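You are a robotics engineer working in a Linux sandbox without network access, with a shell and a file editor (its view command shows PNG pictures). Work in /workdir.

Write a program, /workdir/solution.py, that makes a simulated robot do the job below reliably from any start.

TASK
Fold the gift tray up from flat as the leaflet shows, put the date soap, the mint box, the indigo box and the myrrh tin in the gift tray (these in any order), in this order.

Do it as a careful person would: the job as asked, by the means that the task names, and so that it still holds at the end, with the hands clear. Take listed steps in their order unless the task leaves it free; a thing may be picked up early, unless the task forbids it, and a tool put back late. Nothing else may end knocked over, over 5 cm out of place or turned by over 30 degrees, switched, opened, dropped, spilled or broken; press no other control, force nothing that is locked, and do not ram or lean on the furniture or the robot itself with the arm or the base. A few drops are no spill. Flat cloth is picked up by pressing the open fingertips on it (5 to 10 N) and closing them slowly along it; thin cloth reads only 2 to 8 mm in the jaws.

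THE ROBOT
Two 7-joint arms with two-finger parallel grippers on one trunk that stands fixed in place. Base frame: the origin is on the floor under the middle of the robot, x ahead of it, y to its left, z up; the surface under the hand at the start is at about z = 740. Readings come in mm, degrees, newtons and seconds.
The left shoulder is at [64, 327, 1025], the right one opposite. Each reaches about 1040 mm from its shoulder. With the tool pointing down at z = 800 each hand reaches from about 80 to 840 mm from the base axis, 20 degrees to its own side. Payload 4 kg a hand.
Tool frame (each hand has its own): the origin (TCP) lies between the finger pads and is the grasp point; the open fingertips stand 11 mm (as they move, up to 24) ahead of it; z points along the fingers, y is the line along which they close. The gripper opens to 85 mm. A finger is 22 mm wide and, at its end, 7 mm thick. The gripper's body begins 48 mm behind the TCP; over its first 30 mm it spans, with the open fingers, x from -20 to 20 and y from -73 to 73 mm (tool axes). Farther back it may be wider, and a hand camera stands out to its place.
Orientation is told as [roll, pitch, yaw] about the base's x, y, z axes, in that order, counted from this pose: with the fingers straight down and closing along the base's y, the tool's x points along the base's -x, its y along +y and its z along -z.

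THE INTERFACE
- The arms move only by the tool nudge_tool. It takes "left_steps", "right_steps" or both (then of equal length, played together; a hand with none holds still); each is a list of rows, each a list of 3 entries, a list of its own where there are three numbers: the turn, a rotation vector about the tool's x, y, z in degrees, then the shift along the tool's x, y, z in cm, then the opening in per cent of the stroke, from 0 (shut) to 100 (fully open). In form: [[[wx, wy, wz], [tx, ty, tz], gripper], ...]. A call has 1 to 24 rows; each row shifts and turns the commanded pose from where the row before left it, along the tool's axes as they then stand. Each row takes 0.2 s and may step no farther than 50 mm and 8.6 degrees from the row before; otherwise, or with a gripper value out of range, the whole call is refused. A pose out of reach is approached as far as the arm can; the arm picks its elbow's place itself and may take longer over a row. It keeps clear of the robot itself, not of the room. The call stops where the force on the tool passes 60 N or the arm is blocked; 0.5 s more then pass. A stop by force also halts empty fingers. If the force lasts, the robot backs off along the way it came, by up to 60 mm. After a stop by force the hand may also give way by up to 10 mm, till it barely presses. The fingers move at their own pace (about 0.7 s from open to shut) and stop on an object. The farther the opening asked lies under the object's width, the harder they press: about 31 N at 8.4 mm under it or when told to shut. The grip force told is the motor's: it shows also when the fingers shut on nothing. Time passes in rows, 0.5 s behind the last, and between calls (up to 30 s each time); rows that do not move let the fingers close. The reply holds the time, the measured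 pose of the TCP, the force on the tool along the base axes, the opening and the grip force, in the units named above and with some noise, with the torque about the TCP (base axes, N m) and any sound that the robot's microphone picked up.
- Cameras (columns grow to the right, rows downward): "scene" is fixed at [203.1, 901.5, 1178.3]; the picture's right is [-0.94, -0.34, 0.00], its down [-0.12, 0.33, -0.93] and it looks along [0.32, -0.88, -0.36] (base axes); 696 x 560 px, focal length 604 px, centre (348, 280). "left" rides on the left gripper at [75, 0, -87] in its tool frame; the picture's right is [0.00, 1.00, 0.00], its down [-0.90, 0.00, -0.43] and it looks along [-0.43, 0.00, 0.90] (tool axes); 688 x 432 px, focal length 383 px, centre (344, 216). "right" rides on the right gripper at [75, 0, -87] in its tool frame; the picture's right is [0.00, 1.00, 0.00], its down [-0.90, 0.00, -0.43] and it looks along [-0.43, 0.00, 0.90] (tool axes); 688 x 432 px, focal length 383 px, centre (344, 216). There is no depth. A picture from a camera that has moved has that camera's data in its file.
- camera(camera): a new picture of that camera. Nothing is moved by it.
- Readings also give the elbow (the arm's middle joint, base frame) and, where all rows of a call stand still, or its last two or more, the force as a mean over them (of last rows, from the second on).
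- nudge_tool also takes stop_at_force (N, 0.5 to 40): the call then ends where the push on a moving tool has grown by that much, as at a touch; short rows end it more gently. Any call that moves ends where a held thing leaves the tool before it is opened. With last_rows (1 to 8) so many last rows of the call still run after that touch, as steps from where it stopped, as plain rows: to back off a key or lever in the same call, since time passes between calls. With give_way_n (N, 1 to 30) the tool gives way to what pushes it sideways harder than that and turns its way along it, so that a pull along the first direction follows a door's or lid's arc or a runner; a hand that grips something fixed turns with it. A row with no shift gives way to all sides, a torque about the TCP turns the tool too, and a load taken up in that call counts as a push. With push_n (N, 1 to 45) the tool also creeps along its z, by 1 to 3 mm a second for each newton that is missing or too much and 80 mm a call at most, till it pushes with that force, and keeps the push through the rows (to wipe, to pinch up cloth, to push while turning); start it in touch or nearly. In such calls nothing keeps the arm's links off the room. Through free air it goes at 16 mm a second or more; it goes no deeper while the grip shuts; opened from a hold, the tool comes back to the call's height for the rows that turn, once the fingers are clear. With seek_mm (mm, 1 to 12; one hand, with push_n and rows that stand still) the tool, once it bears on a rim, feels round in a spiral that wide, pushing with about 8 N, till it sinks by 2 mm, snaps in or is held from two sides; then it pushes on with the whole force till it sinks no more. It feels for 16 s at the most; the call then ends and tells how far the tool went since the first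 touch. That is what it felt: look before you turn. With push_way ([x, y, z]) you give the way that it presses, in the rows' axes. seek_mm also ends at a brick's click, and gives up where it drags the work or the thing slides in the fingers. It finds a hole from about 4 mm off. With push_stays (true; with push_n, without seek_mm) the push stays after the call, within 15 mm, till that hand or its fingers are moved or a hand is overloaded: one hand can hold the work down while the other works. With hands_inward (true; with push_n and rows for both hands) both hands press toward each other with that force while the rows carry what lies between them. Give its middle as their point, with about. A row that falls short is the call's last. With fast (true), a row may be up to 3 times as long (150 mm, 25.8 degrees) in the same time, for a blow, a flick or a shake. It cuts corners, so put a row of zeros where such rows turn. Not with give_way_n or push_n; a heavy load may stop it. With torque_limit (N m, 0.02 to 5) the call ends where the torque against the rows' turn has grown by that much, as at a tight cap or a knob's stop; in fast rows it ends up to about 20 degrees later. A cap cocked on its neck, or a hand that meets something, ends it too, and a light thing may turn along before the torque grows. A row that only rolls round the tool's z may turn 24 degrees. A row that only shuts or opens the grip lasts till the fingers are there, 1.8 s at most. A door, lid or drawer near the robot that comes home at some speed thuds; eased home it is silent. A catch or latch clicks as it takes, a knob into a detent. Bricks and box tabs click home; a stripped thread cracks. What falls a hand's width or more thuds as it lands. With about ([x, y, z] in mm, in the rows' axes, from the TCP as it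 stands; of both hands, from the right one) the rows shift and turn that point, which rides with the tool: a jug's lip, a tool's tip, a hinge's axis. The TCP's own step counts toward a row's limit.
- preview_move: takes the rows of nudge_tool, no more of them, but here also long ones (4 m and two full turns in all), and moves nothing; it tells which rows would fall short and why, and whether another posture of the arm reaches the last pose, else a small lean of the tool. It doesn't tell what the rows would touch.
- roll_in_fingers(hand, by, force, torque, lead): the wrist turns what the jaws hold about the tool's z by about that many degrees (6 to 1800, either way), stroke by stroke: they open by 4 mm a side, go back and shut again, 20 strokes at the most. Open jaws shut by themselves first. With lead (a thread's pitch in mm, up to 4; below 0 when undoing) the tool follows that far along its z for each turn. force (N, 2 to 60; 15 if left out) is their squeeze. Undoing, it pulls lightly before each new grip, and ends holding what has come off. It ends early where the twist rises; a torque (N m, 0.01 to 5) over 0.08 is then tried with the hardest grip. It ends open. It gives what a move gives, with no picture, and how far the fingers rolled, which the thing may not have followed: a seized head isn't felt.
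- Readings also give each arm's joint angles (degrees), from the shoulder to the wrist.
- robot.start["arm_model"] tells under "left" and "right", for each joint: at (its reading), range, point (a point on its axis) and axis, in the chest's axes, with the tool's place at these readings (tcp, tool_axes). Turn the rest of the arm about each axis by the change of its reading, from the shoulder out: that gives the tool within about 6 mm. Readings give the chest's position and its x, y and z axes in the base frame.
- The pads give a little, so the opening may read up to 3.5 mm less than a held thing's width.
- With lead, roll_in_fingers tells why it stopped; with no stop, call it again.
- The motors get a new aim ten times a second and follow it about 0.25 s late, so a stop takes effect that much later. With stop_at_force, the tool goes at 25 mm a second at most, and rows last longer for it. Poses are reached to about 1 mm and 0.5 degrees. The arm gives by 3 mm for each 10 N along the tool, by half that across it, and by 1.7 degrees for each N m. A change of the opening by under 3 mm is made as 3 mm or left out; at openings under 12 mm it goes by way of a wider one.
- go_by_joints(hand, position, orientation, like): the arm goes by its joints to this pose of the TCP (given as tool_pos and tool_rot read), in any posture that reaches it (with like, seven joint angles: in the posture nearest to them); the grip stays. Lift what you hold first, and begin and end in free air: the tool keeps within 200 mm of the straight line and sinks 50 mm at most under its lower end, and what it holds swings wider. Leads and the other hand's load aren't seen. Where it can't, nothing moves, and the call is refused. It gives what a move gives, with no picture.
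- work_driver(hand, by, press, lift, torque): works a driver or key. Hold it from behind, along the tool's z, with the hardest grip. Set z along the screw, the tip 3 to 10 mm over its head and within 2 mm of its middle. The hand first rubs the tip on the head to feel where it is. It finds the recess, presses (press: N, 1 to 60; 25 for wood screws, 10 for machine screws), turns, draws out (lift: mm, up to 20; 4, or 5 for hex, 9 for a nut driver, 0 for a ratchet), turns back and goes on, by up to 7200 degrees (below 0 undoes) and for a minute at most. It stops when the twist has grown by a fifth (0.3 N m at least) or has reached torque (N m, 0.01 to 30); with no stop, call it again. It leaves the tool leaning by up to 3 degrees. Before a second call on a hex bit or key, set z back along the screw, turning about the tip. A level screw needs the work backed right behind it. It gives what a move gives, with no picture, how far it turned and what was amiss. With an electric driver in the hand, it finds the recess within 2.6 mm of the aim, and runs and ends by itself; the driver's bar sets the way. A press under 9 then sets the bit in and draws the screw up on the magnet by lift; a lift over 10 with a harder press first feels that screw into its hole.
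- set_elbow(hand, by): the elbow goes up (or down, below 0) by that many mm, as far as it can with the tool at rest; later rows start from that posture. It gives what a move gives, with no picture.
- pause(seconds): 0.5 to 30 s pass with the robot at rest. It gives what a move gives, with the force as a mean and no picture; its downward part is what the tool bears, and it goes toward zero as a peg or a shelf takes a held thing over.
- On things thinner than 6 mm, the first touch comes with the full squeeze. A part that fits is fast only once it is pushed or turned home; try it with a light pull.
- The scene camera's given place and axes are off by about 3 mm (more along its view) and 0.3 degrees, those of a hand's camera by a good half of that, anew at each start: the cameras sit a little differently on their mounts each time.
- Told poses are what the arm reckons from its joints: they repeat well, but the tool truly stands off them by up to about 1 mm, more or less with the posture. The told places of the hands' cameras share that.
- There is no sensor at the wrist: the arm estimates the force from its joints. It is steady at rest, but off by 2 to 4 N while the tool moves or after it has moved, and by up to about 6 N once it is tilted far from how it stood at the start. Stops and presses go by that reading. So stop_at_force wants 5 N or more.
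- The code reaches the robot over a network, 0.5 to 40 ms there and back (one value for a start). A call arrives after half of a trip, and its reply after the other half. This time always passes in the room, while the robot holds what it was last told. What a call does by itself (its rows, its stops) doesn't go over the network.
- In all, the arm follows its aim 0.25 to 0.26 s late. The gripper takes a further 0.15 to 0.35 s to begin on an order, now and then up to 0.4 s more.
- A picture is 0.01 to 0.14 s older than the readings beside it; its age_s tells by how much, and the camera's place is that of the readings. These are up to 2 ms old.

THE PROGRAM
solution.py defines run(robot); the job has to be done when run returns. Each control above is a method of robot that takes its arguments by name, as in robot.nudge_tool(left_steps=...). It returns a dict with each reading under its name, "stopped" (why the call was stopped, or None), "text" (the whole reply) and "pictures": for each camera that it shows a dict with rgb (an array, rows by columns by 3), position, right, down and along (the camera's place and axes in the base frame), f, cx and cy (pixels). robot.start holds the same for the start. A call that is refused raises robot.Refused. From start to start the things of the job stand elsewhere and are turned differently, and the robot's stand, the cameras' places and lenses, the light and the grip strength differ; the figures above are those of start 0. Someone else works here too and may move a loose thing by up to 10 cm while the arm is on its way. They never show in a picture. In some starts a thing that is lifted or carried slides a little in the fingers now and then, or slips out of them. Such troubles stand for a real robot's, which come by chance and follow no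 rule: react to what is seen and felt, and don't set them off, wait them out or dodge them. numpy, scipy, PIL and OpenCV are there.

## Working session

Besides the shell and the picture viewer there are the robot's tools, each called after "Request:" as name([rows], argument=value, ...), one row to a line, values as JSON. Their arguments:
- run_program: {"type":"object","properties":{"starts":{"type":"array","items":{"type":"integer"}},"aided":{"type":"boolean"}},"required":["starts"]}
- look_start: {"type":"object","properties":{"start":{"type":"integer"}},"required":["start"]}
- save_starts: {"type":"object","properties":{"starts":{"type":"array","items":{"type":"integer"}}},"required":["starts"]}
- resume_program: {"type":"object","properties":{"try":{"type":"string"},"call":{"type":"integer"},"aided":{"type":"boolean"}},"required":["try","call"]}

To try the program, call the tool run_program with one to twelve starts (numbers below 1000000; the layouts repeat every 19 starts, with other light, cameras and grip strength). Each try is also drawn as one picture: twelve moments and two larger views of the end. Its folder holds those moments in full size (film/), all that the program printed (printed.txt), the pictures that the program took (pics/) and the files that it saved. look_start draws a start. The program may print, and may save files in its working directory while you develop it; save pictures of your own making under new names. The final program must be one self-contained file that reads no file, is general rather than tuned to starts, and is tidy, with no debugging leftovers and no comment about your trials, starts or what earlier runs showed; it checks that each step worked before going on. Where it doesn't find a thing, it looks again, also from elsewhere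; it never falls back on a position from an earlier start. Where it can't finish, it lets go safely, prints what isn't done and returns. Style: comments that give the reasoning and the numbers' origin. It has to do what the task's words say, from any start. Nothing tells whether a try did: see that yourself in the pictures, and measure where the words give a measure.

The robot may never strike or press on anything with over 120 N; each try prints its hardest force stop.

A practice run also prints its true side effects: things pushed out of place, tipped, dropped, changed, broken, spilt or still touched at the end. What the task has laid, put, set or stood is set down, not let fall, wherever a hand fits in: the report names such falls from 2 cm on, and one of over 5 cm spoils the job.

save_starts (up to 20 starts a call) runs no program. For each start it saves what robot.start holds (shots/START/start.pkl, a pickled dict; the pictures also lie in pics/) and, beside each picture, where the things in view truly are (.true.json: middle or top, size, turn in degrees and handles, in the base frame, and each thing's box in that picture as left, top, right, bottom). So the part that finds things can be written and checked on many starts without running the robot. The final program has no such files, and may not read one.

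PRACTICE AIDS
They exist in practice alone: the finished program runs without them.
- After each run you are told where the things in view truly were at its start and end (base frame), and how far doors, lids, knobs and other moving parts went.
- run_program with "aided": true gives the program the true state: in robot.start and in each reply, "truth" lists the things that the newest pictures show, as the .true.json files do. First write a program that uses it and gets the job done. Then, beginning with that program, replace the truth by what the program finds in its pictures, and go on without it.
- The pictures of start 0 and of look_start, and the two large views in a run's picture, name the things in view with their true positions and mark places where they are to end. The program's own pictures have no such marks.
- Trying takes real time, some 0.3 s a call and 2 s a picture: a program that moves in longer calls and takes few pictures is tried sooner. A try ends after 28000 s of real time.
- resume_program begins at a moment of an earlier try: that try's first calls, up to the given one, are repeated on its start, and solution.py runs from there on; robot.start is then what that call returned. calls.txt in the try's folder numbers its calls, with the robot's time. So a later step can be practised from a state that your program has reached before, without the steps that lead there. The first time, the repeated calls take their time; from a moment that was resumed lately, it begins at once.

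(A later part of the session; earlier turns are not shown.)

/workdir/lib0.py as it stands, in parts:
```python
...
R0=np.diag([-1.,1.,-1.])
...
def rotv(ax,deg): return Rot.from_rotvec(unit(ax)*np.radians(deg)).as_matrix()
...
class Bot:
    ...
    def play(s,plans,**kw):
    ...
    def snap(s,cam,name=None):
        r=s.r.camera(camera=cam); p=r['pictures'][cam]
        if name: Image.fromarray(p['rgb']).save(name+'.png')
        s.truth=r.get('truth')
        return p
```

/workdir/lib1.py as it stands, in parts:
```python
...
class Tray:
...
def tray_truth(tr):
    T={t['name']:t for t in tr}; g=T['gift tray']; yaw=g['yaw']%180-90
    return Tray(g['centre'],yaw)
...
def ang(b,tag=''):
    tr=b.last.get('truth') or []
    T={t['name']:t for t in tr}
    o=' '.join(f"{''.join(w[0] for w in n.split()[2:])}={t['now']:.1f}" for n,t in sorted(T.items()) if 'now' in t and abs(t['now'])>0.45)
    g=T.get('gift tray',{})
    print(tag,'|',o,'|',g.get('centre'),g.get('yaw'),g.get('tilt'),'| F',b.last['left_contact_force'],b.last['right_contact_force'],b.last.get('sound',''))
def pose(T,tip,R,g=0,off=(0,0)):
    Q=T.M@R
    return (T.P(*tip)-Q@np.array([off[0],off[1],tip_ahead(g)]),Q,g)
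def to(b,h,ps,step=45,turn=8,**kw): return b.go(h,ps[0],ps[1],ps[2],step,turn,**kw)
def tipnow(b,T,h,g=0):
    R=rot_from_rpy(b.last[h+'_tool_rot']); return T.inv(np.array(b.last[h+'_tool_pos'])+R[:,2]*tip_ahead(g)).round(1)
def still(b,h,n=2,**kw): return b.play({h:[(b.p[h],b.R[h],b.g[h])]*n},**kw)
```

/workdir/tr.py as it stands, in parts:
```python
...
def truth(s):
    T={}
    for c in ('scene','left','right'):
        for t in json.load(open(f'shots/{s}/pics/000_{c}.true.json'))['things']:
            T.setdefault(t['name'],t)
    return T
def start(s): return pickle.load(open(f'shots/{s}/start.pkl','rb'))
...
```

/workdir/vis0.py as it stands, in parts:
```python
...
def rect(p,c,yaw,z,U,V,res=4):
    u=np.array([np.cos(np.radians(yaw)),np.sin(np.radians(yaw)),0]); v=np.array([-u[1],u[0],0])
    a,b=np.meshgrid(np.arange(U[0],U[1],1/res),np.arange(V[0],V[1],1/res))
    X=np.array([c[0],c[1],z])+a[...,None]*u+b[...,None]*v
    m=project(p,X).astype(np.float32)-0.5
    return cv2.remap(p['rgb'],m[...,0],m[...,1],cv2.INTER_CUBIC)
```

View /tmp/a.png

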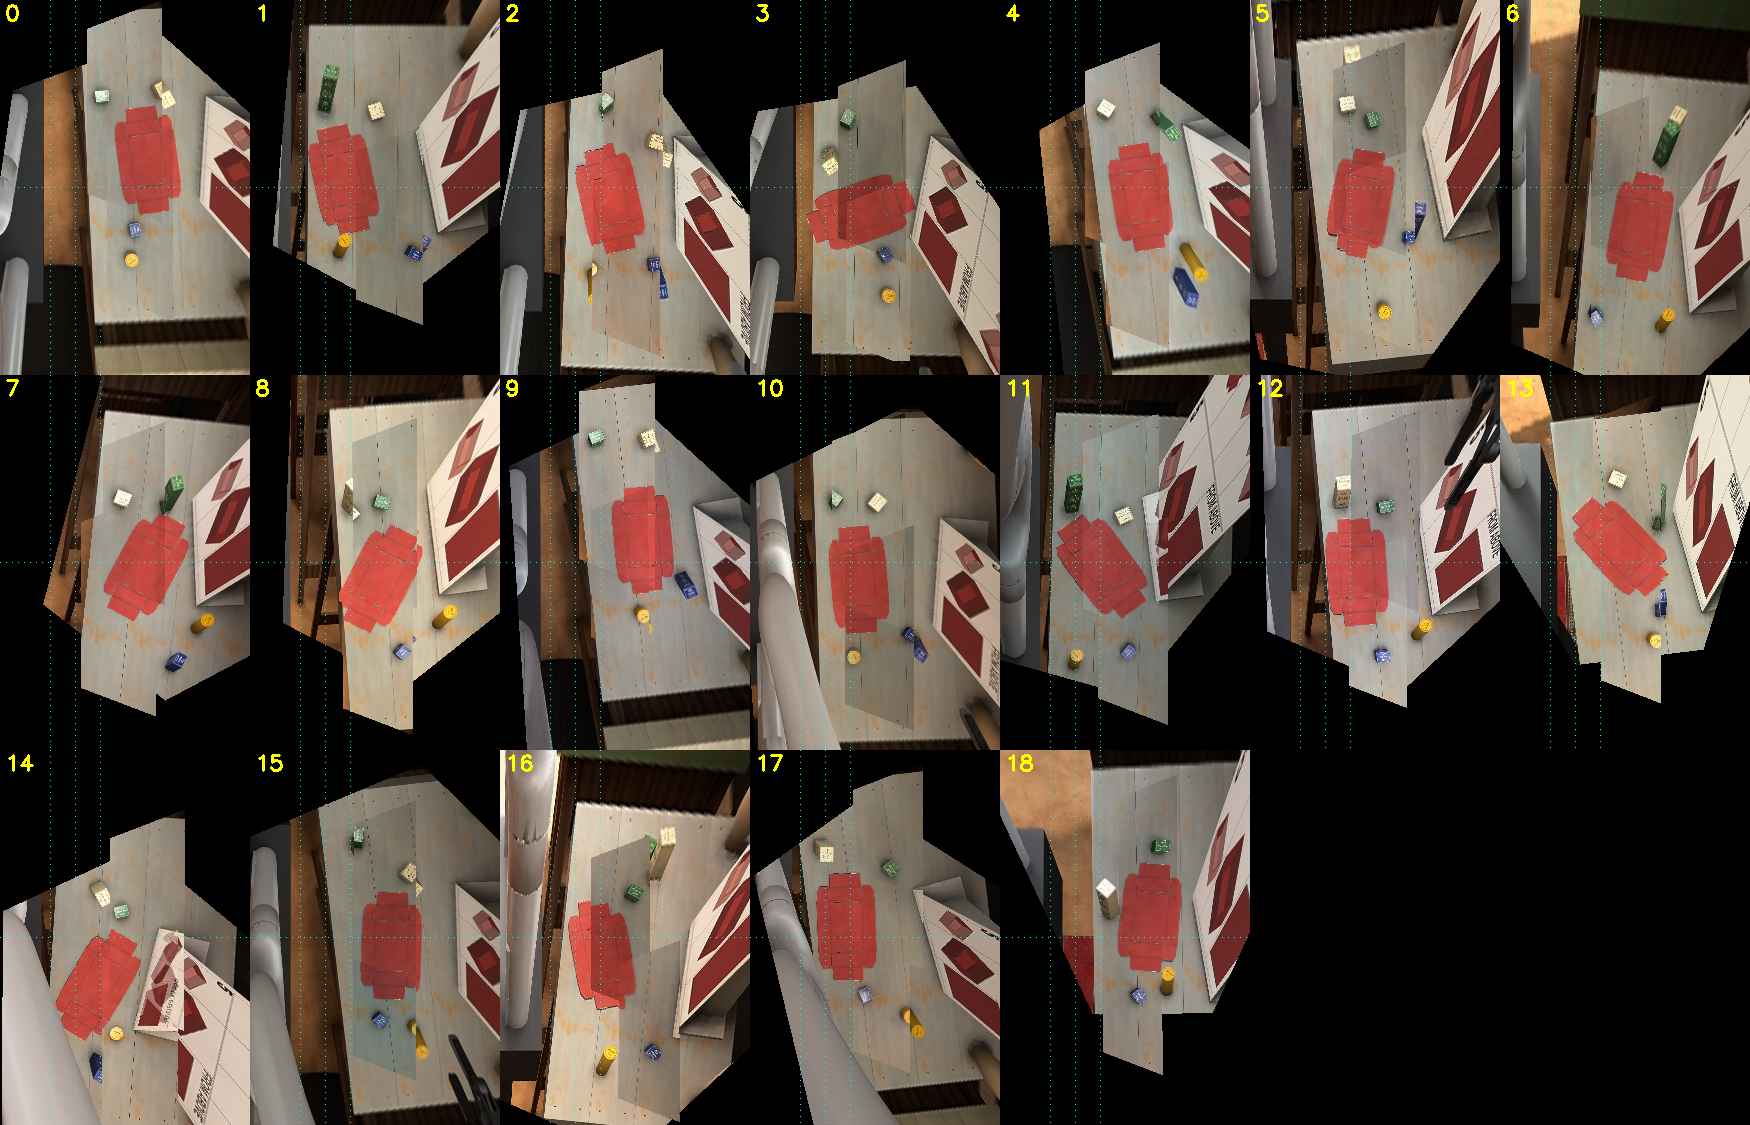

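```bash
cd /workdir; ls; cat lib0.py lib1.py; cat exp.py; cat mont.py tr.py vis0.py
```

```text
exp.py
lib0.py
lib1.py
mont.py
pics
runs
shots
solution.py
start0
tr.py
vis0.py
import numpy as np, json
from scipy.spatial.transform import Rotation as Rot
from PIL import Image
R0=np.diag([-1.,1.,-1.])
def rot_from_rpy(rpy): return Rot.from_euler('xyz',rpy,degrees=True).as_matrix()@R0
def rpy_from_rot(R): return Rot.from_matrix(R@R0.T).as_euler('xyz',degrees=True)
def unit(v): v=np.asarray(v,float); return v/np.linalg.norm(v)
def rotv(ax,deg): return Rot.from_rotvec(unit(ax)*np.radians(deg)).as_matrix()
def frame(z,y):
    z=unit(z); y=unit(np.asarray(y,float)-z*np.dot(y,z)); return np.column_stack([np.cross(y,z),y,z])
class Bot:
    def __init__(s,robot):
        s.r=robot; s.last=robot.start; s.p={}; s.R={}; s.g={}
        for h in('left','right'):
            s.sync(h); s.g[h]=min(100,s.last[h+'_opening']/0.85)
    def sync(s,h):
        s.p[h]=np.array(s.last[h+'_tool_pos'],float); s.R[h]=rot_from_rpy(s.last[h+'_tool_rot'])
    def rows(s,h,poses):
        p,R=s.p[h],s.R[h]; out=[]
        for q,Q,g in poses:
            out.append([Rot.from_matrix(R.T@Q).as_rotvec(degrees=True).tolist(),(R.T@(q-p)/10).tolist(),float(g)]); p,R=q,Q
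        return out
    def line(s,h,q,Q=None,g=None,step=45,turn=8,n=None,frm=None):
        p,R=(s.p[h],s.R[h]) if frm is None else frm[:2]
        Q=R if Q is None else Q; g=s.g[h] if g is None else g; q=np.array(q,float)
        w=Rot.from_matrix(R.T@Q).as_rotvec()
        n=n or int(max(1,np.ceil(np.linalg.norm(q-p)/step),np.ceil(np.degrees(np.linalg.norm(w))/turn)))
        return [(p+(q-p)*k/n,R@Rot.from_rotvec(w*k/n).as_matrix(),g) for k in range(1,n+1)]
    def play(s,plans,**kw):
        n=max(len(v) for v in plans.values())
        plans={h:v+[v[-1]]*(n-len(v)) for h,v in plans.items()}
        for i in range(0,n,24):
            a={h+'_steps':s.rows(h,v[i:i+24]) for h,v in plans.items()}
            s.last=s.r.nudge_tool(**a,**kw)
            for h,v in plans.items():
                s.p[h],s.R[h],s.g[h]=v[i:i+24][-1]
            if s.last['stopped'] or kw:
                for h in plans: s.sync(h)
            if s.last['stopped']: print('STOP',s.last['stopped'][:60]) if 'as was asked' not in s.last['stopped'] else None; break
        return s.last
    def go(s,h,q,Q=None,g=None,step=45,turn=8,**kw):
        return s.play({h:s.line(h,q,Q,g,step,turn)},**kw)
    def snap(s,cam,name=None):
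        r=s.r.camera(camera=cam); p=r['pictures'][cam]
        if name: Image.fromarray(p['rgb']).save(name+'.png')
        s.truth=r.get('truth')
        return p
def tip_ahead(g):
    w=g*0.85
    return 24.2-(57-np.sqrt(57**2-(w/2-6)**2))
class Tray:
    def __init__(s,c,yaw):
        s.c=np.array([c[0],c[1],740.]); s.yaw=yaw; s.M=rotv([0,0,1],yaw)
    def P(s,a,b,z): return s.c+s.M@np.array([a,b,z],float)
    def inv(s,p): return s.M.T@(np.array(p,float)-s.c)
def tray_truth(tr):
    T={t['name']:t for t in tr}; g=T['gift tray']; yaw=g['yaw']%180-90
    return Tray(g['centre'],yaw)
np.set_printoptions(suppress=True,precision=1,linewidth=200)
def ang(b,tag=''):
    tr=b.last.get('truth') or []
    T={t['name']:t for t in tr}
    o=' '.join(f"{''.join(w[0] for w in n.split()[2:])}={t['now']:.1f}" for n,t in sorted(T.items()) if 'now' in t and abs(t['now'])>0.45)
    g=T.get('gift tray',{})
    print(tag,'|',o,'|',g.get('centre'),g.get('yaw'),g.get('tilt'),'| F',b.last['left_contact_force'],b.last['right_contact_force'],b.last.get('sound',''))
def pose(T,tip,R,g=0,off=(0,0)):
    Q=T.M@R
    return (T.P(*tip)-Q@np.array([off[0],off[1],tip_ahead(g)]),Q,g)
def to(b,h,ps,step=45,turn=8,**kw): return b.go(h,ps[0],ps[1],ps[2],step,turn,**kw)
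def tipnow(b,T,h,g=0):
    R=rot_from_rpy(b.last[h+'_tool_rot']); return T.inv(np.array(b.last[h+'_tool_pos'])+R[:,2]*tip_ahead(g)).round(1)
def still(b,h,n=2,**kw): return b.play({h:[(b.p[h],b.R[h],b.g[h])]*n},**kw)
def run(robot):
    b=Bot(robot); T=tray_truth(robot.start['truth']); print(T.c,T.yaw)
    RL=R0
    to(b,'right',pose(T,(-135,-150,150),R0))
    to(b,'left',pose(T,(0,30,40),RL,100))
    to(b,'left',pose(T,(0,30,-5),RL,100),step=5,stop_at_force=6); print(tipnow(b,T,'left',100))
    r=still(b,'left',5,push_n=25,push_stays=True,push_way=(b.R['left'].T@[0,0,-1]).tolist()); ang(b,'hold'); print(tipnow(b,T,'left',100))
    b.snap('scene')
    g=40; off=(0,-17)
    for name,a,e,L,N,n in (('ear',-86,163.5,60,5,6),('ear',86,163.5,60,5,3),('end',0,211,51,5,5)):
        T=tray_truth(b.last['truth'])
        R=rotv([1,0,0],4)@R0
        P=lambda bb,z: pose(T,(a,bb,z),R,g,off)
        def tp():
            Q=rot_from_rpy(b.last['right_tool_rot']); return T.inv(np.array(b.last['right_tool_pos'])+Q@[off[0],off[1],tip_ahead(g)]).round(1)
        to(b,'right',P(-e-4,90));to(b,'right',P(-e-4,20)); 
        to(b,'right',P(-e-4,-5),step=5,stop_at_force=6); b.snap('right')
        way=(b.R['right'].T@T.M@[0,1,0]).tolist()
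        still(b,'right',8,push_n=N,push_way=way); ang(b,f'{name}  pre {tp()}')
        t0=0
        for th in (15,30,45):
            p0=b.p['right'].copy(); ps=[]
            for t in np.radians(np.linspace(t0,th,n+1)[1:]):
                ps.append((p0+T.M@[0,L*(np.cos(np.radians(t0))-np.cos(t)),L*(np.sin(t)-np.sin(np.radians(t0)))],b.R['right'],g))
            b.play({'right':ps},push_n=N,push_way=way); ang(b,f'{th} {tp()}'); t0=th
            if b.last['right_contact_force'][1]>-1.5: break
        b.snap('right')
        to(b,'right',P(tp()[1]-15,tp()[2]+5)); ang(b,'  free'); to(b,'right',P(tp()[1],90))
    b.snap('scene')
import sys,glob,os
from PIL import Image, ImageDraw
# usage: mont.py run [pattern] [cols] [scale] [from] [to]
run=sorted(glob.glob(f'runs/{sys.argv[1]}*'))[0]
pat=sys.argv[2] if len(sys.argv)>2 else '*'
cols=int(sys.argv[3]) if len(sys.argv)>3 else 3
sc=float(sys.argv[4]) if len(sys.argv)>4 else 0.8
fs=[f for p in pat.split(',') for f in sorted(glob.glob(f'{run}/pics/{p}.png')) if '/000_' not in f]
if len(sys.argv)>5: fs=fs[int(sys.argv[5]):int(sys.argv[6]) if len(sys.argv)>6 else None]
ims=[Image.open(f) for f in fs]
w=int(max(i.size[0] for i in ims)*sc); h=int(max(i.size[1] for i in ims)*sc)
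M=Image.new('RGB',(w*cols,h*((len(ims)+cols-1)//cols)))
for k,(f,i) in enumerate(zip(fs,ims)):
    j=i.resize((int(i.size[0]*sc),int(i.size[1]*sc)),Image.LANCZOS); ImageDraw.Draw(j).text((3,3),os.path.basename(f),fill=(255,255,0)); M.paste(j,((k%cols)*w,(k//cols)*h))
M.save('/tmp/a.png'); print(M.size,len(ims))
import json,glob,pickle,numpy as np
def truth(s):
    T={}
    for c in ('scene','left','right'):
        for t in json.load(open(f'shots/{s}/pics/000_{c}.true.json'))['things']:
            T.setdefault(t['name'],t)
    return T
def start(s): return pickle.load(open(f'shots/{s}/start.pkl','rb'))
if __name__=='__main__':
  for s in range(19):
    T=truth(s);d=start(s)
    print('---',s,d['left_tool_pos'],d['right_tool_pos'],d['pictures']['scene']['position'], d['chest position'])
    g=T['gift tray']
    for n,t in T.items():
        if 'size' in t: print('  ',n,t.get('centre',t.get('top')),t['size'],t['yaw'])
    c=np.array(g['centre'])
    print('   ',{n[10:]:round(float(abs(np.cross(np.array(t['pivot'])-c,t['axis'])[2])),1) for n,t in T.items() if 'pivot' in t})
import numpy as np, json, cv2
from PIL import Image
def load(path):
    p=json.load(open(path+'.json')); p={k:(np.array(v) if isinstance(v,list) else v) for k,v in p.items()}
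    p['rgb']=np.array(Image.open(path+'.png').convert('RGB')); return p
def project(p,X):
    d=np.asarray(X,float)-p['position']; z=d@p['along']
    return np.stack([p['cx']+p['f']*(d@p['right'])/z,p['cy']+p['f']*(d@p['down'])/z],-1)
def rect(p,c,yaw,z,U,V,res=4):
    u=np.array([np.cos(np.radians(yaw)),np.sin(np.radians(yaw)),0]); v=np.array([-u[1],u[0],0])
    a,b=np.meshgrid(np.arange(U[0],U[1],1/res),np.arange(V[0],V[1],1/res))
    X=np.array([c[0],c[1],z])+a[...,None]*u+b[...,None]*v
    m=project(p,X).astype(np.float32)-0.5
    return cv2.remap(p['rgb'],m[...,0],m[...,1],cv2.INTER_CUBIC)
```

View /workdir/start0/pics/000_scene.png

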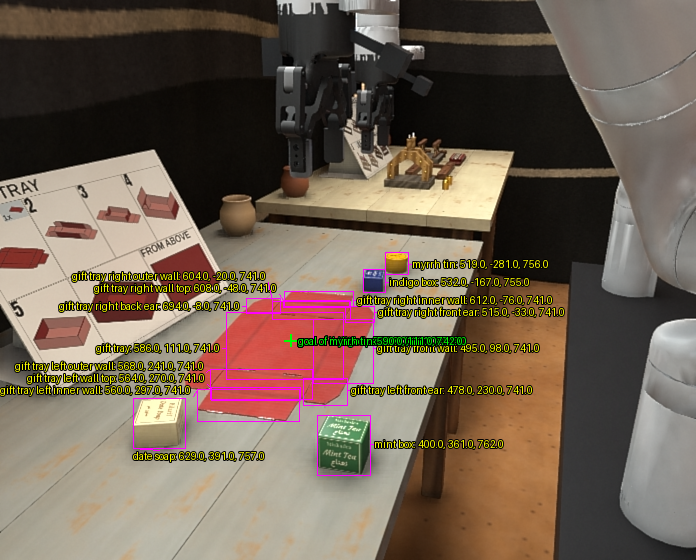

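```bash
cd /workdir; cat /tmp/top.py; python - <<'E'
from tr import *
for s in range(19):
    T=truth(s);d=start(s)
    g=T['gift tray']
    print(s,g['centre'][:2],g['yaw'],{n[:4]:(t.get('centre',t.get('top'))[:2],t['yaw']) for n,t in T.items() if n in('date soap','mint box','indigo box','myrrh tin')},np.round(d['chest position']).tolist())
print(json.dumps(truth(0),indent=0)[:100]); print(truth(0).keys())
E
```

```text
import sys; sys.path.insert(0,'/workdir')
from vis0 import *; from tr import *
tiles=[]
for s in range(19):
    d=start(s); acc=np.zeros((375,250,3)); w=np.zeros((375,250,1))
    for c,wt in (('scene',0.02),('left',1),('right',1)):
        p=d['pictures'][c]
        x,y=np.meshgrid(np.arange(0,1000,4.),np.arange(-750,750,4.))
        X=np.stack([x,-y,np.full_like(x,740)],-1); m=project(p,X).astype(np.float32)
        im=cv2.remap(p['rgb'],m[...,0],m[...,1],cv2.INTER_LINEAR); h,ww=p['rgb'].shape[:2]
        ok=(m[...,0]>0)&(m[...,0]<ww-1)&(m[...,1]>0)&(m[...,1]<(h-1 if c=='scene' else 265))&((X-p['position'])@p['along']>0)
        acc+=im*ok[...,None]*wt; w+=ok[...,None]*wt
    t=np.ascontiguousarray((acc/np.maximum(w,1e-6)).astype(np.uint8))
    for x in (200,300,400): t[::6,x//4]=(0,255,255)
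    t[187,::6]=(0,255,255); cv2.putText(t,str(s),(5,20),0,.7,(255,255,0),2); tiles.append(t)
tiles+= [tiles[0]*0]*2
Image.fromarray(np.vstack([np.hstack(tiles[i*7:i*7+7]) for i in range(3)])).save('/tmp/a.png')
0 [586.0, 111.0] -82.0 {'date': ([629.0, 391.0], 117.0), 'mint': ([400.0, 361.0], -174.0), 'indi': ([532.0, -167.0], 102.0), 'myrr': ([519.0, -281.0], -143.0)} [-0.0, -0.0, 1025.0]
1 [373.0, 31.0] -78.0 {'date': ([495.0, 301.0], 108.0), 'mint': ([299.0, 323.0], 166.0), 'indi': ([648.0, -259.0], 151.0), 'myrr': ([354.0, -259.0], 127.0)} [0.0, 0.0, 1025.0]
2 [436.0, -44.0] -78.0 {'date': ([612.0, 182.0], -16.0), 'mint': ([420.0, 326.0], -138.0), 'indi': ([607.0, -305.0], -81.0), 'myrr': ([362.0, -323.0], 36.0)} [0.0, 0.0, 1025.0]
3 [436.0, -101.0] 19.0 {'date': ([313.0, 128.0], -146.0), 'mint': ([386.0, 263.0], -117.0), 'indi': ([533.0, -268.0], -57.0), 'myrr': ([542.0, -422.0], -140.0)} [-0.0, -0.0, 1025.0]
4 [563.0, -37.0] 99.0 {'date': ([416.0, 307.0], -32.0), 'mint': ([627.0, 281.0], -55.0), 'indi': ([722.0, -357.0], -104.0), 'myrr': ([749.0, -255.0], 64.0)} [0.0, -0.0, 1025.0]
5 [439.0, -63.0] 80.0 {'date': ([385.0, 323.0], -172.0), 'mint': ([479.0, 262.0], 107.0), 'indi': ([631.0, -201.0], -6.0), 'myrr': ([529.0, -480.0], 58.0)} [0.0, -0.0, 1025.0]
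6 [562.0, -154.0] 80.0 {'date': ([679.0, 201.0], 60.0), 'mint': ([645.0, 119.0], 132.0), 'indi': ([383.0, -508.0], 126.0), 'myrr': ([643.0, -554.0], 68.0)} [-0.0, 0.0, 1025.0]
7 [585.0, -18.0] -118.0 {'date': ([482.0, 251.0], 158.0), 'mint': ([658.0, 224.0], 104.0), 'indi': ([684.0, -411.0], 62.0), 'myrr': ([784.0, -265.0], -113.0)} [0.0, 0.0, 1025.0]
8 [519.0, -63.0] -116.0 {'date': ([401.0, 200.0], -48.0), 'mint': ([515.0, 238.0], -16.0), 'indi': ([598.0, -353.0], -132.0), 'myrr': ([747.0, -254.0], -82.0)} [0.0, 0.0, 1025.0]
9 [572.0, 94.0] -85.0 {'date': ([578.0, 492.0], 111.0), 'mint': ([380.0, 494.0], 22.0), 'indi': ([730.0, -66.0], -158.0), 'myrr': ([557.0, -197.0], -151.0)} [0.0, 0.0, 1025.0]
10 [428.0, -67.0] -85.0 {'date': ([495.0, 238.0], 50.0), 'mint': ([334.0, 251.0], -35.0), 'indi': ([630.0, -288.0], 143.0), 'myrr': ([413.0, -368.0], -63.0)} [-0.0, -0.0, 1025.0]
11 [407.0, -12.0] -54.0 {'date': ([484.0, 187.0], 24.0), 'mint': ([287.0, 224.0], -169.0), 'indi': ([508.0, -349.0], -129.0), 'myrr': ([296.0, -398.0], 124.0)} [-0.0, 0.0, 1025.0]
12 [427.0, -37.0] -86.0 {'date': ([363.0, 244.0], 7.0), 'mint': ([527.0, 226.0], 10.0), 'indi': ([521.0, -366.0], 8.0), 'myrr': ([672.0, -286.0], -109.0)} [0.0, 0.0, 1025.0]
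13 [478.0, 60.0] -46.0 {'date': ([461.0, 331.0], -23.0), 'mint': ([630.0, 154.0], -109.0), 'indi': ([640.0, -190.0], -86.0), 'myrr': ([610.0, -304.0], -128.0)} [-0.0, 0.0, 1025.0]
14 [389.0, -177.0] 60.0 {'date': ([389.0, 197.0], 119.0), 'mint': ([482.0, 103.0], 14.0), 'indi': ([378.0, -464.0], 152.0), 'myrr': ([464.0, -384.0], -18.0)} [-0.0, 0.0, 1025.0]
15 [559.0, -31.0] -92.0 {'date': ([620.0, 257.0], -129.0), 'mint': ([424.0, 388.0], -97.0), 'indi': ([515.0, -325.0], 132.0), 'myrr': ([651.0, -351.0], -28.0)} [0.0, -0.0, 1025.0]
16 [404.0, -79.0] 100.0 {'date': ([609.0, 241.0], 96.0), 'mint': ([521.0, 173.0], -29.0), 'indi': ([605.0, -453.0], 131.0), 'myrr': ([401.0, -538.0], -32.0)} [0.0, -0.0, 1025.0]
17 [382.0, 42.0] -88.0 {'date': ([279.0, 362.0], -91.0), 'mint': ([549.0, 277.0], -51.0), 'indi': ([458.0, -225.0], 114.0), 'myrr': ([621.0, -304.0], 82.0)} [-0.0, -0.0, 1025.0]
18 [598.0, 83.0] -95.0 {'date': ([439.0, 107.0], -42.0), 'mint': ([626.0, 362.0], 174.0), 'indi': ([548.0, -230.0], -54.0), 'myrr': ([664.0, -205.0], -44.0)} [-0.0, -0.0, 1025.0]
{
"gift tray": {
"name": "gift tray",
"centre": [
586.0,
111.0,
741.0
],
"size": [
211.0,
132.0,
2.0
dict_keys(['gift tray', 'date soap', 'gift tray inside', 'mint box', 'indigo box', 'myrrh tin', 'gift tray right front ear', 'gift tray right inner wall', 'gift tray right wall top', 'gift tray right outer wall', 'gift tray left front ear', 'gift tray left inner wall', 'gift tray left wall top', 'gift tray right back ear', 'gift tray left outer wall', 'gift tray front wall'])
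```

```bash
cd /workdir; python /tmp/top.py
```

```text
(no output)
```

View /tmp/a.png

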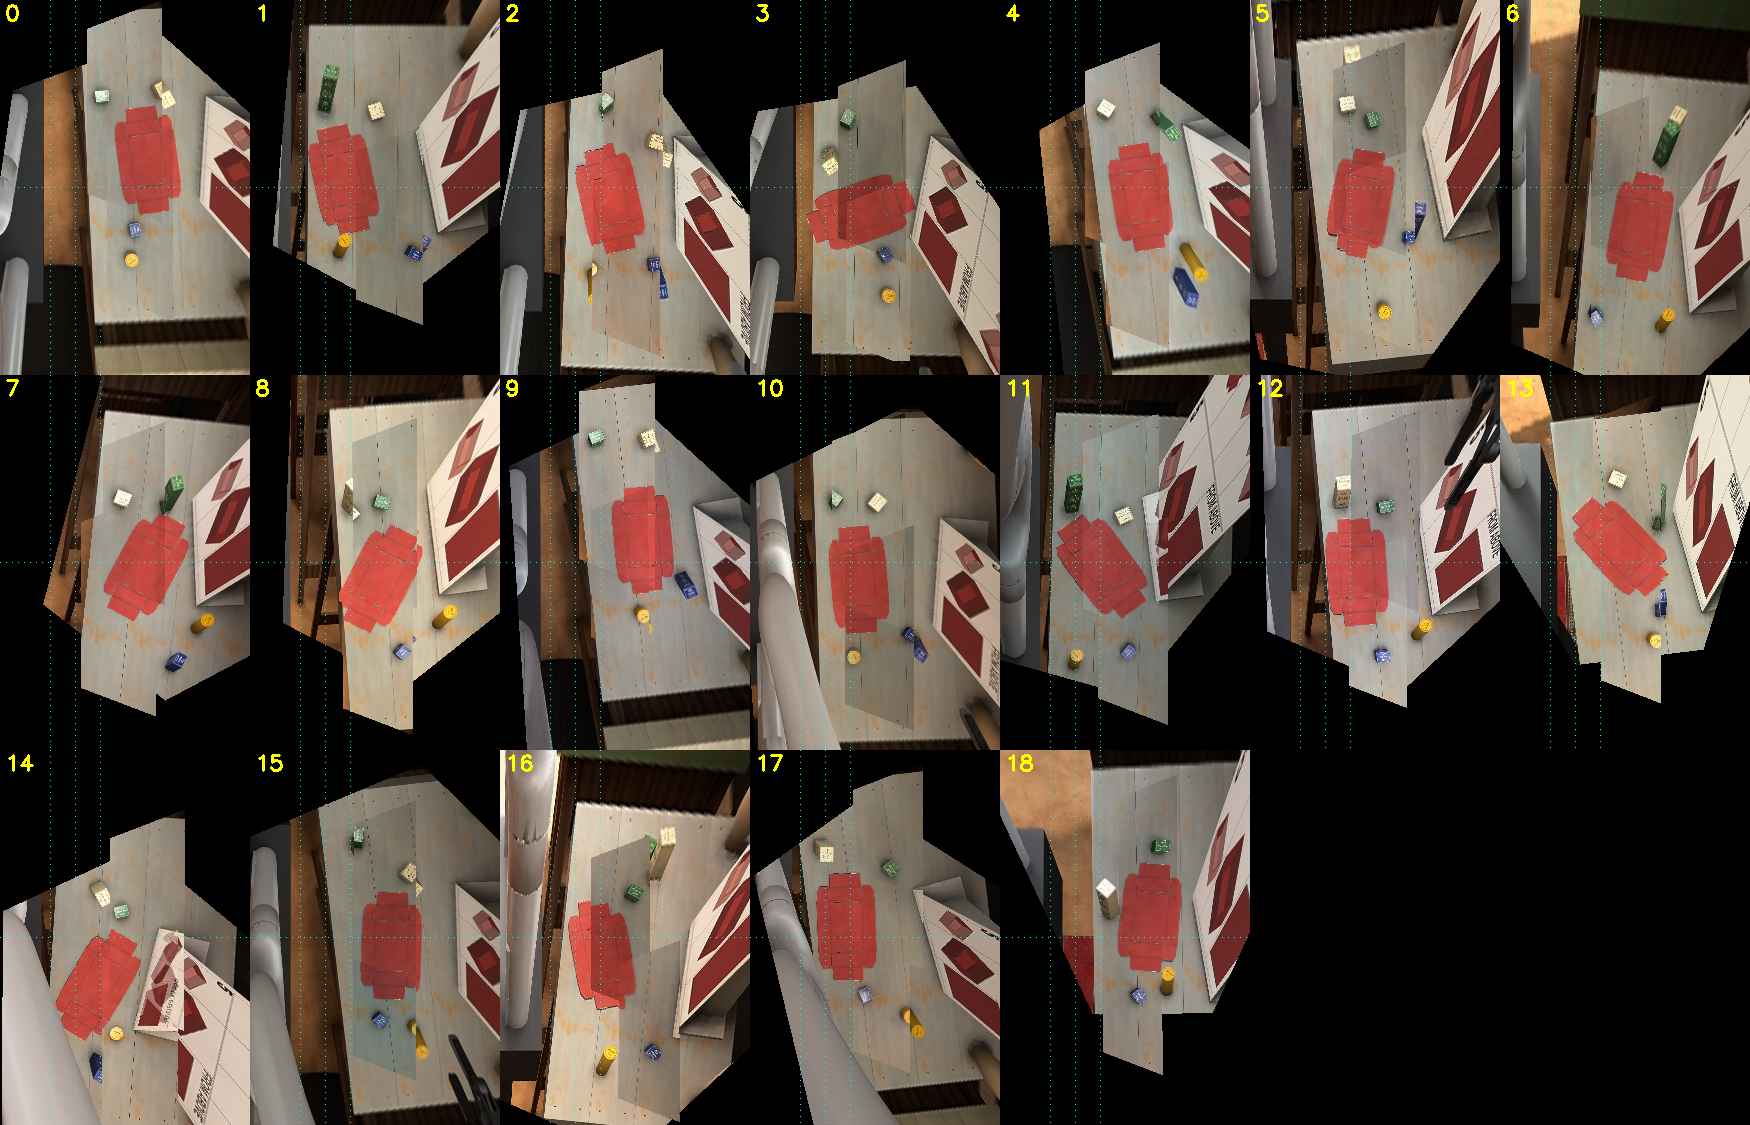

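```bash
cd /workdir; cat >> vis0.py <<'E'
def back(p,uv,z):
    uv=np.asarray(uv,float); d=p['along']+(uv[...,:1]-p['cx'])/p['f']*p['right']+(uv[...,1:]-p['cy'])/p['f']*p['down']
    return p['position']+d*((z-p['position'][2])/d[...,2:])
E
python - <<'E'
from vis0 import *; from tr import *
ims=[]
for s in (0,15,1,11):
    p=start(s)['pictures']['scene']
    im=rect(p,(0,0),0,740,(50,650),(-400,400),0.8)[::-1].copy()
    for x in range(100,650,50): im[::8,int((x-50)*.8)]=(0,255,255) if x%100==0 else (0,120,120)
    im[320,::8]=(0,255,255)
    ims.append(im)
Image.fromarray(np.hstack(ims)).save('/tmp/a.png')
E
```

```text
(no output)
```

View /tmp/a.png

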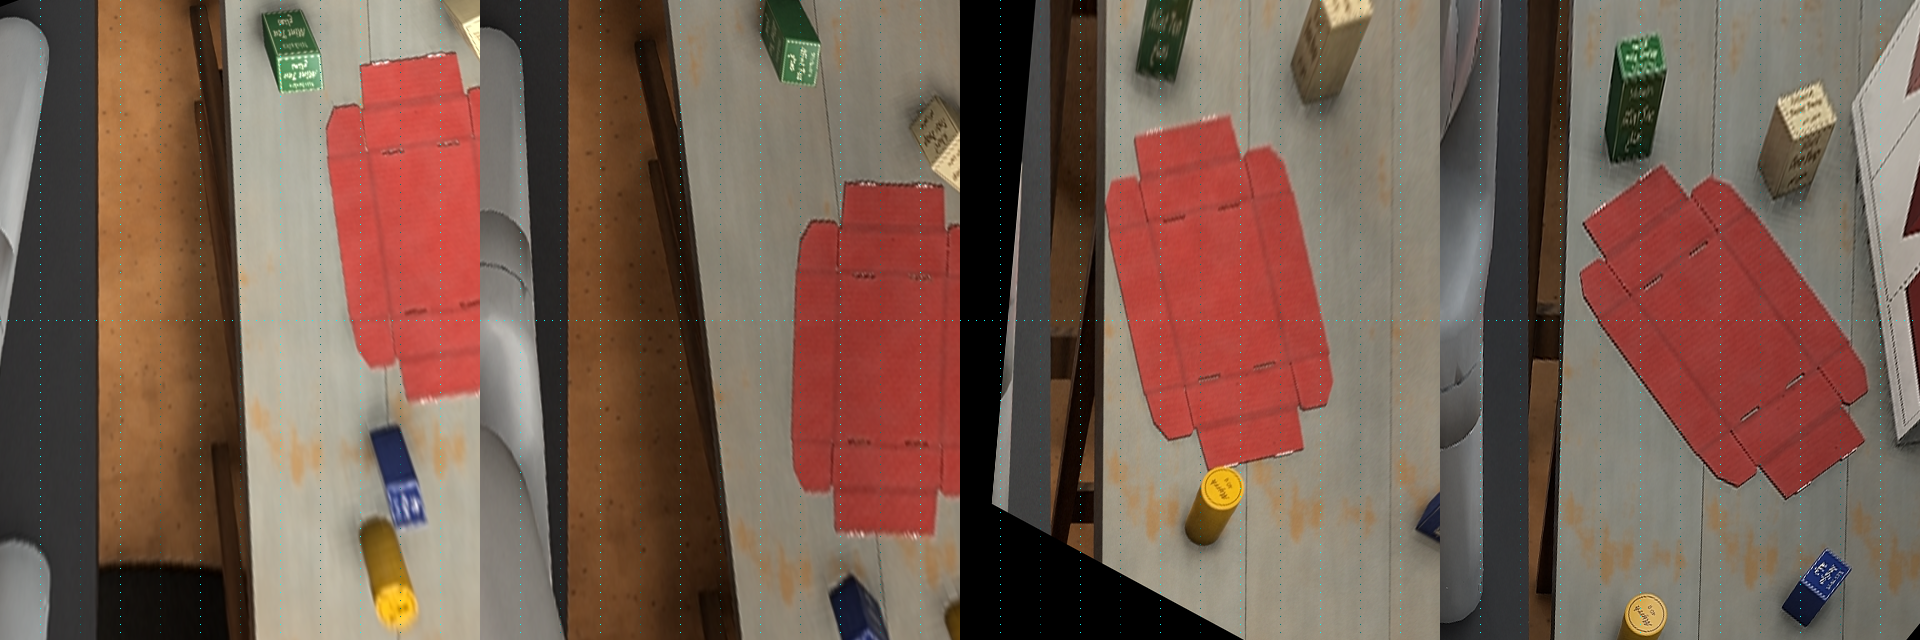

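```bash
cd /workdir; cat > exp.py <<'E'
def run(robot):
    b=Bot(robot); T=tray_truth(robot.start['truth']); print(T.c,T.yaw)
    to(b,'right',pose(T,(-200,-200,200),R0))
    to(b,'left',pose(T,(0,0,40),R0,100))
    to(b,'left',pose(T,(0,0,-5),R0,100),step=5,stop_at_force=6); print(tipnow(b,T,'left',100))
    still(b,'left',3,push_n=12); ang(b,'press')
    z=tipnow(b,T,'left',100)[2]
    G=Tray((452,95),2.7)
    to(b,'left',pose(G,(0,0,z),R0,100),step=12,turn=3,push_n=12); ang(b,'dragged'); print(tipnow(b,G,'left',100))
    to(b,'left',pose(G,(0,0,40),R0,100)); b.snap('scene'); ang(b,'up')
    T=tray_truth(b.last['truth']); print(T.c,T.yaw)
    to(b,'left',pose(T,(10,45,30),R0,100))
    to(b,'left',pose(T,(10,45,-5),R0,100),step=5,stop_at_force=6)
    still(b,'left',5,push_n=25,push_stays=True); ang(b,'hold')
    lean=20; R=rotv([0,1,0],-lean)@R0
    def W(th,out=0):
        t=np.radians(th); e=np.array([-np.cos(t),0,np.sin(t)]); n=np.array([-np.sin(t),0,-np.cos(t)])
        c=np.array([-66,-55,1.])
        if th<90-lean: tip=c+51*e+n*1+R[:,2]*15
        else: tip=c+(36+min(6,(th-70)/5))*e+n*1
        return pose(T,tip+[-out,0,0],R,0,(-11,0))
    to(b,'right',pose(T,(-135,-55,60),R,0,(-11,0))); b.snap('right')
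    to(b,'right',W(0,12),step=10); ang(b,'dip'); b.snap('right')
    to(b,'right',W(0),step=4); ang(b,'at')
    res=0
    for th in (20,40,60,90,110,130):
        b.play({'right':[W(t) for t in np.linspace(res,th,int((th-res)/6)+2)]}); still(b,'right',3); ang(b,f'at {th}')
        if th in (60,130): b.snap('right'); b.snap('scene')
        back=max(0,th-70)
        b.play({'right':[W(t) for t in np.linspace(th,back,8)]}); ang(b,f'  back {back}'); res=back
    to(b,'right',pose(T,(-150,-55,100),R,0)); b.snap('scene'); ang(b,'free')
    robot.pause(seconds=20); b.snap('scene'); still(b,'right'); ang(b,'later')
E
cat lib0.py lib1.py exp.py > solution.py
```

```text
(no output)
```

Request:
run_program(starts=[0], aided=true)

```text
start 0: the program ran to its end; ended at 84 s after 42 calls; force stops 0; side effects: gift tray is still touched; picture: runs/014_start0/film.png
truly, at the start (base frame, mm): gift tray middle [586.0, 111.0, 741.0], turned -82.0 degrees; date soap middle [629.0, 391.0, 757.0], turned 117.0 degrees; gift tray inside top [590.0, 111.0, 742.0], turned -82.0 degrees; mint box middle [400.0, 361.0, 762.0], turned -174.0 degrees; indigo box middle [532.0, -167.0, 755.0], turned 102.0 degrees; myrrh tin middle [519.0, -281.0, 756.0], turned -143.0 degrees; gift tray right front ear middle [515.0, -33.0, 741.0], turned to 0.0 degrees (shut 90.0, open 0.0); gift tray right inner wall middle [612.0, -76.0, 741.0], turned to 0.0 degrees (shut 90.0, open 0.0); gift tray right wall top middle [608.0, -48.0, 741.0], turned to 0.0 degrees (shut 90.0, open 0.0); gift tray right outer wall middle [604.0, -20.0, 741.0], turned to 0.0 degrees (shut 90.0, open 0.0); gift tray left front ear middle [478.0, 230.0, 741.0], turned to 0.0 degrees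 (shut 90.0, open 0.0); gift tray left inner wall middle [560.0, 297.0, 741.0], turned to 0.0 degrees (shut 90.0, open 0.0); gift tray left wall top middle [564.0, 270.0, 741.0], turned to 0.0 degrees (shut 90.0, open 0.0); gift tray right back ear middle [694.0, -8.0, 741.0], turned to 0.0 degrees (shut 90.0, open 0.0); gift tray left outer wall middle [568.0, 241.0, 741.0], turned to 0.0 degrees (shut 90.0, open 0.0); gift tray front wall middle [495.0, 98.0, 741.0], turned to 0.0 degrees (shut 90.0, open 0.0)
truly, at the end (base frame, mm): gift tray middle [463.0, 94.0, 741.0], turned -87.0 degrees; date soap middle [629.0, 391.0, 757.0], turned 117.0 degrees; gift tray inside top [467.0, 94.0, 742.0], turned -87.0 degrees; mint box middle [400.0, 361.0, 762.0], turned -174.0 degrees; indigo box middle [532.0, -167.0, 755.0], turned 102.0 degrees; myrrh tin middle [519.0, -281.0, 756.0], turned -143.0 degrees; gift tray left outer wall middle [456.0, 225.0, 741.0], turned to 0.1 degrees (shut 90.0, open 0.0); gift tray back wall middle [555.0, 99.0, 741.0], turned to 0.1 degrees (shut 90.0, open 0.0); gift tray front wall middle [371.0, 88.0, 741.0], turned to 0.0 degrees (shut 90.0, open 0.0); gift tray left wall top middle [454.0, 254.0, 741.0], turned to -0.0 degrees (shut 90.0, open 0.0); gift tray left back ear middle [546.0, 231.0, 741.0], turned to 0.0 degrees (shut 90.0, open 0.0); gift tray left front ear middle [365.0, 221.0, 741.0], turned to 0.1 degrees (shut 90.0, open 0.0); gift tray left inner wall middle [452.0, 281.0, 741.0], turned to -0.0 degrees (shut 90.0, open 0.0); gift tray right front ear middle [381.0, -44.0, 741.0], turned to 0.1 degrees (shut 90.0, open 0.0); gift tray right outer wall middle [471.0, -38.0, 741.0], turned to 0.0 degrees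 (shut 90.0, open 0.0); gift tray right back ear middle [562.0, -34.0, 741.0], turned to 0.1 degrees (shut 90.0, open 0.0)
truly, parts that move: gift tray right front ear turns from 90 (shut) to 0 (open) degrees: 0 at the start, 0 to 0.1 on the way, 0.1 at the end; gift tray right inner wall turns from 90 (shut) to 0 (open) degrees: 0 at the start, 0 to 0 on the way, 0 at the end; gift tray right wall top turns from 90 (shut) to 0 (open) degrees: 0 at the start, 0 to 0 on the way, 0 at the end; gift tray right outer wall turns from 90 (shut) to 0 (open) degrees: 0 at the start, 0 to 0 on the way, 0 at the end; gift tray left front ear turns from 90 (shut) to 0 (open) degrees: 0 at the start, 0 to 0.1 on the way, 0.1 at the end; gift tray left inner wall turns from 90 (shut) to 0 (open) degrees: 0 at the start, 0 to 0 on the way, -0 at the end; gift tray left wall top turns from 90 (shut) to 0 (open) degrees: 0 at the start, 0 to 0 on the way, -0 at the end; gift tray right back ear turns from 90 (shut) to 0 (open) degrees: 0 at the start, 0 to 0.1 on the way, 0.1 at the end
[586. 111. 740.] 8.0
[-0.   0.6  1.8]
press |  | [586.0, 111.0, 741.0] -82.0 0 | F [-3.3, 1.9, 12.0] [-0.3, -0.1, 1.3] 
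dragged |  | [463.0, 94.0, 741.0] -86.0 0 | F [5.8, 0.0, 11.7] [-0.9, 0.6, 1.3] 
[ 5.6 -0.5 -1.2]
STOP stopped in row 1 (left hand): the held thing left the tool; 
up |  | [463.0, 94.0, 741.0] -86.0 0 | F [-0.3, -0.7, -1.1] [-0.1, 0.0, 0.0] 
[463.  94. 740.] 4.0
hold |  | [463.0, 94.0, 741.0] -87.0 0 | F [-4.8, 3.8, 25.3] [-0.2, -0.4, 0.2] 
dip |  | [463.0, 94.0, 741.0] -87.0 0 | F [-4.4, 3.4, 25.0] [-0.5, 1.0, 3.4] 
at |  | [463.0, 94.0, 741.0] -87.0 0 | F [-3.8, 3.3, 24.5] [-19.0, -3.7, 8.7] 
at 20 |  | [463.0, 94.0, 741.0] -87.0 0 | F [-3.9, 3.3, 24.8] [-20.1, -1.7, -10.0] 
  back 0 |  | [463.0, 94.0, 741.0] -87.0 0 | F [-3.5, 3.2, 24.3] [-22.7, -5.8, 14.4] 
at 40 |  | [463.0, 94.0, 741.0] -87.0 0 | F [-3.8, 2.4, 25.0] [-1.7, 0.5, 2.1] 
  back 0 |  | [463.0, 94.0, 741.0] -87.0 0 | F [-3.1, 2.4, 24.4] [-0.4, -9.1, 44.6] 
at 60 |  | [463.0, 94.0, 741.0] -87.0 0 | F [-3.6, 2.3, 25.0] [-2.6, 0.5, 1.1] 
  back 0 |  | [463.0, 94.0, 741.0] -87.0 0 | F [-2.9, 2.3, 24.4] [-2.7, -6.5, 43.5] 
at 90 |  | [463.0, 94.0, 741.0] -87.0 0 | F [-3.5, 2.2, 24.9] [-3.2, 0.7, -0.2] 
  back 20 |  | [463.0, 94.0, 741.0] -87.0 0 | F [-3.5, 2.2, 25.1] [1.4, 1.5, 8.3] 
at 110 |  | [463.0, 94.0, 741.0] -87.0 0 | F [-3.3, 2.2, 24.8] [-0.7, -1.9, 0.3] 
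  back 40 |  | [463.0, 94.0, 741.0] -87.0 0 | F [-3.2, 2.1, 24.9] [0.5, -0.6, 2.0] 
at 130 |  | [463.0, 94.0, 741.0] -87.0 0 | F [-3.2, 2.0, 24.8] [-2.9, -0.6, 0.7] 
  back 60 |  | [463.0, 94.0, 741.0] -87.0 0 | F [-3.1, 2.0, 24.8] [1.3, -0.4, 1.6] 
free |  | [463.0, 94.0, 741.0] -87.0 0 | F [-3.0, 2.0, 24.6] [0.3, -0.9, 1.1] 
later |  | [463.0, 94.0, 741.0] -87.0 0 | F [-2.7, 1.7, 24.4] [-0.1, -0.7, 1.4]
```

```bash
cd /workdir; python - <<'E'
s=open('exp.py').read()
s=s.replace("G=Tray((452,95),2.7)","G=Tray((436,95),2.7)").replace("""to(b,'left',pose(G,(0,0,40),R0,100)); b.snap('scene')""","""to(b,'left',pose(G,(0,0,40),R0,100)); to(b,'left',pose(G,(0,0,40),R0,100)); b.snap('scene')""")
open('exp.py','w').write(s)
E
cat lib0.py lib1.py exp.py > solution.py; python mont.py 014 '*' 3 0.8
```

```text
(1668, 1344) 9
```

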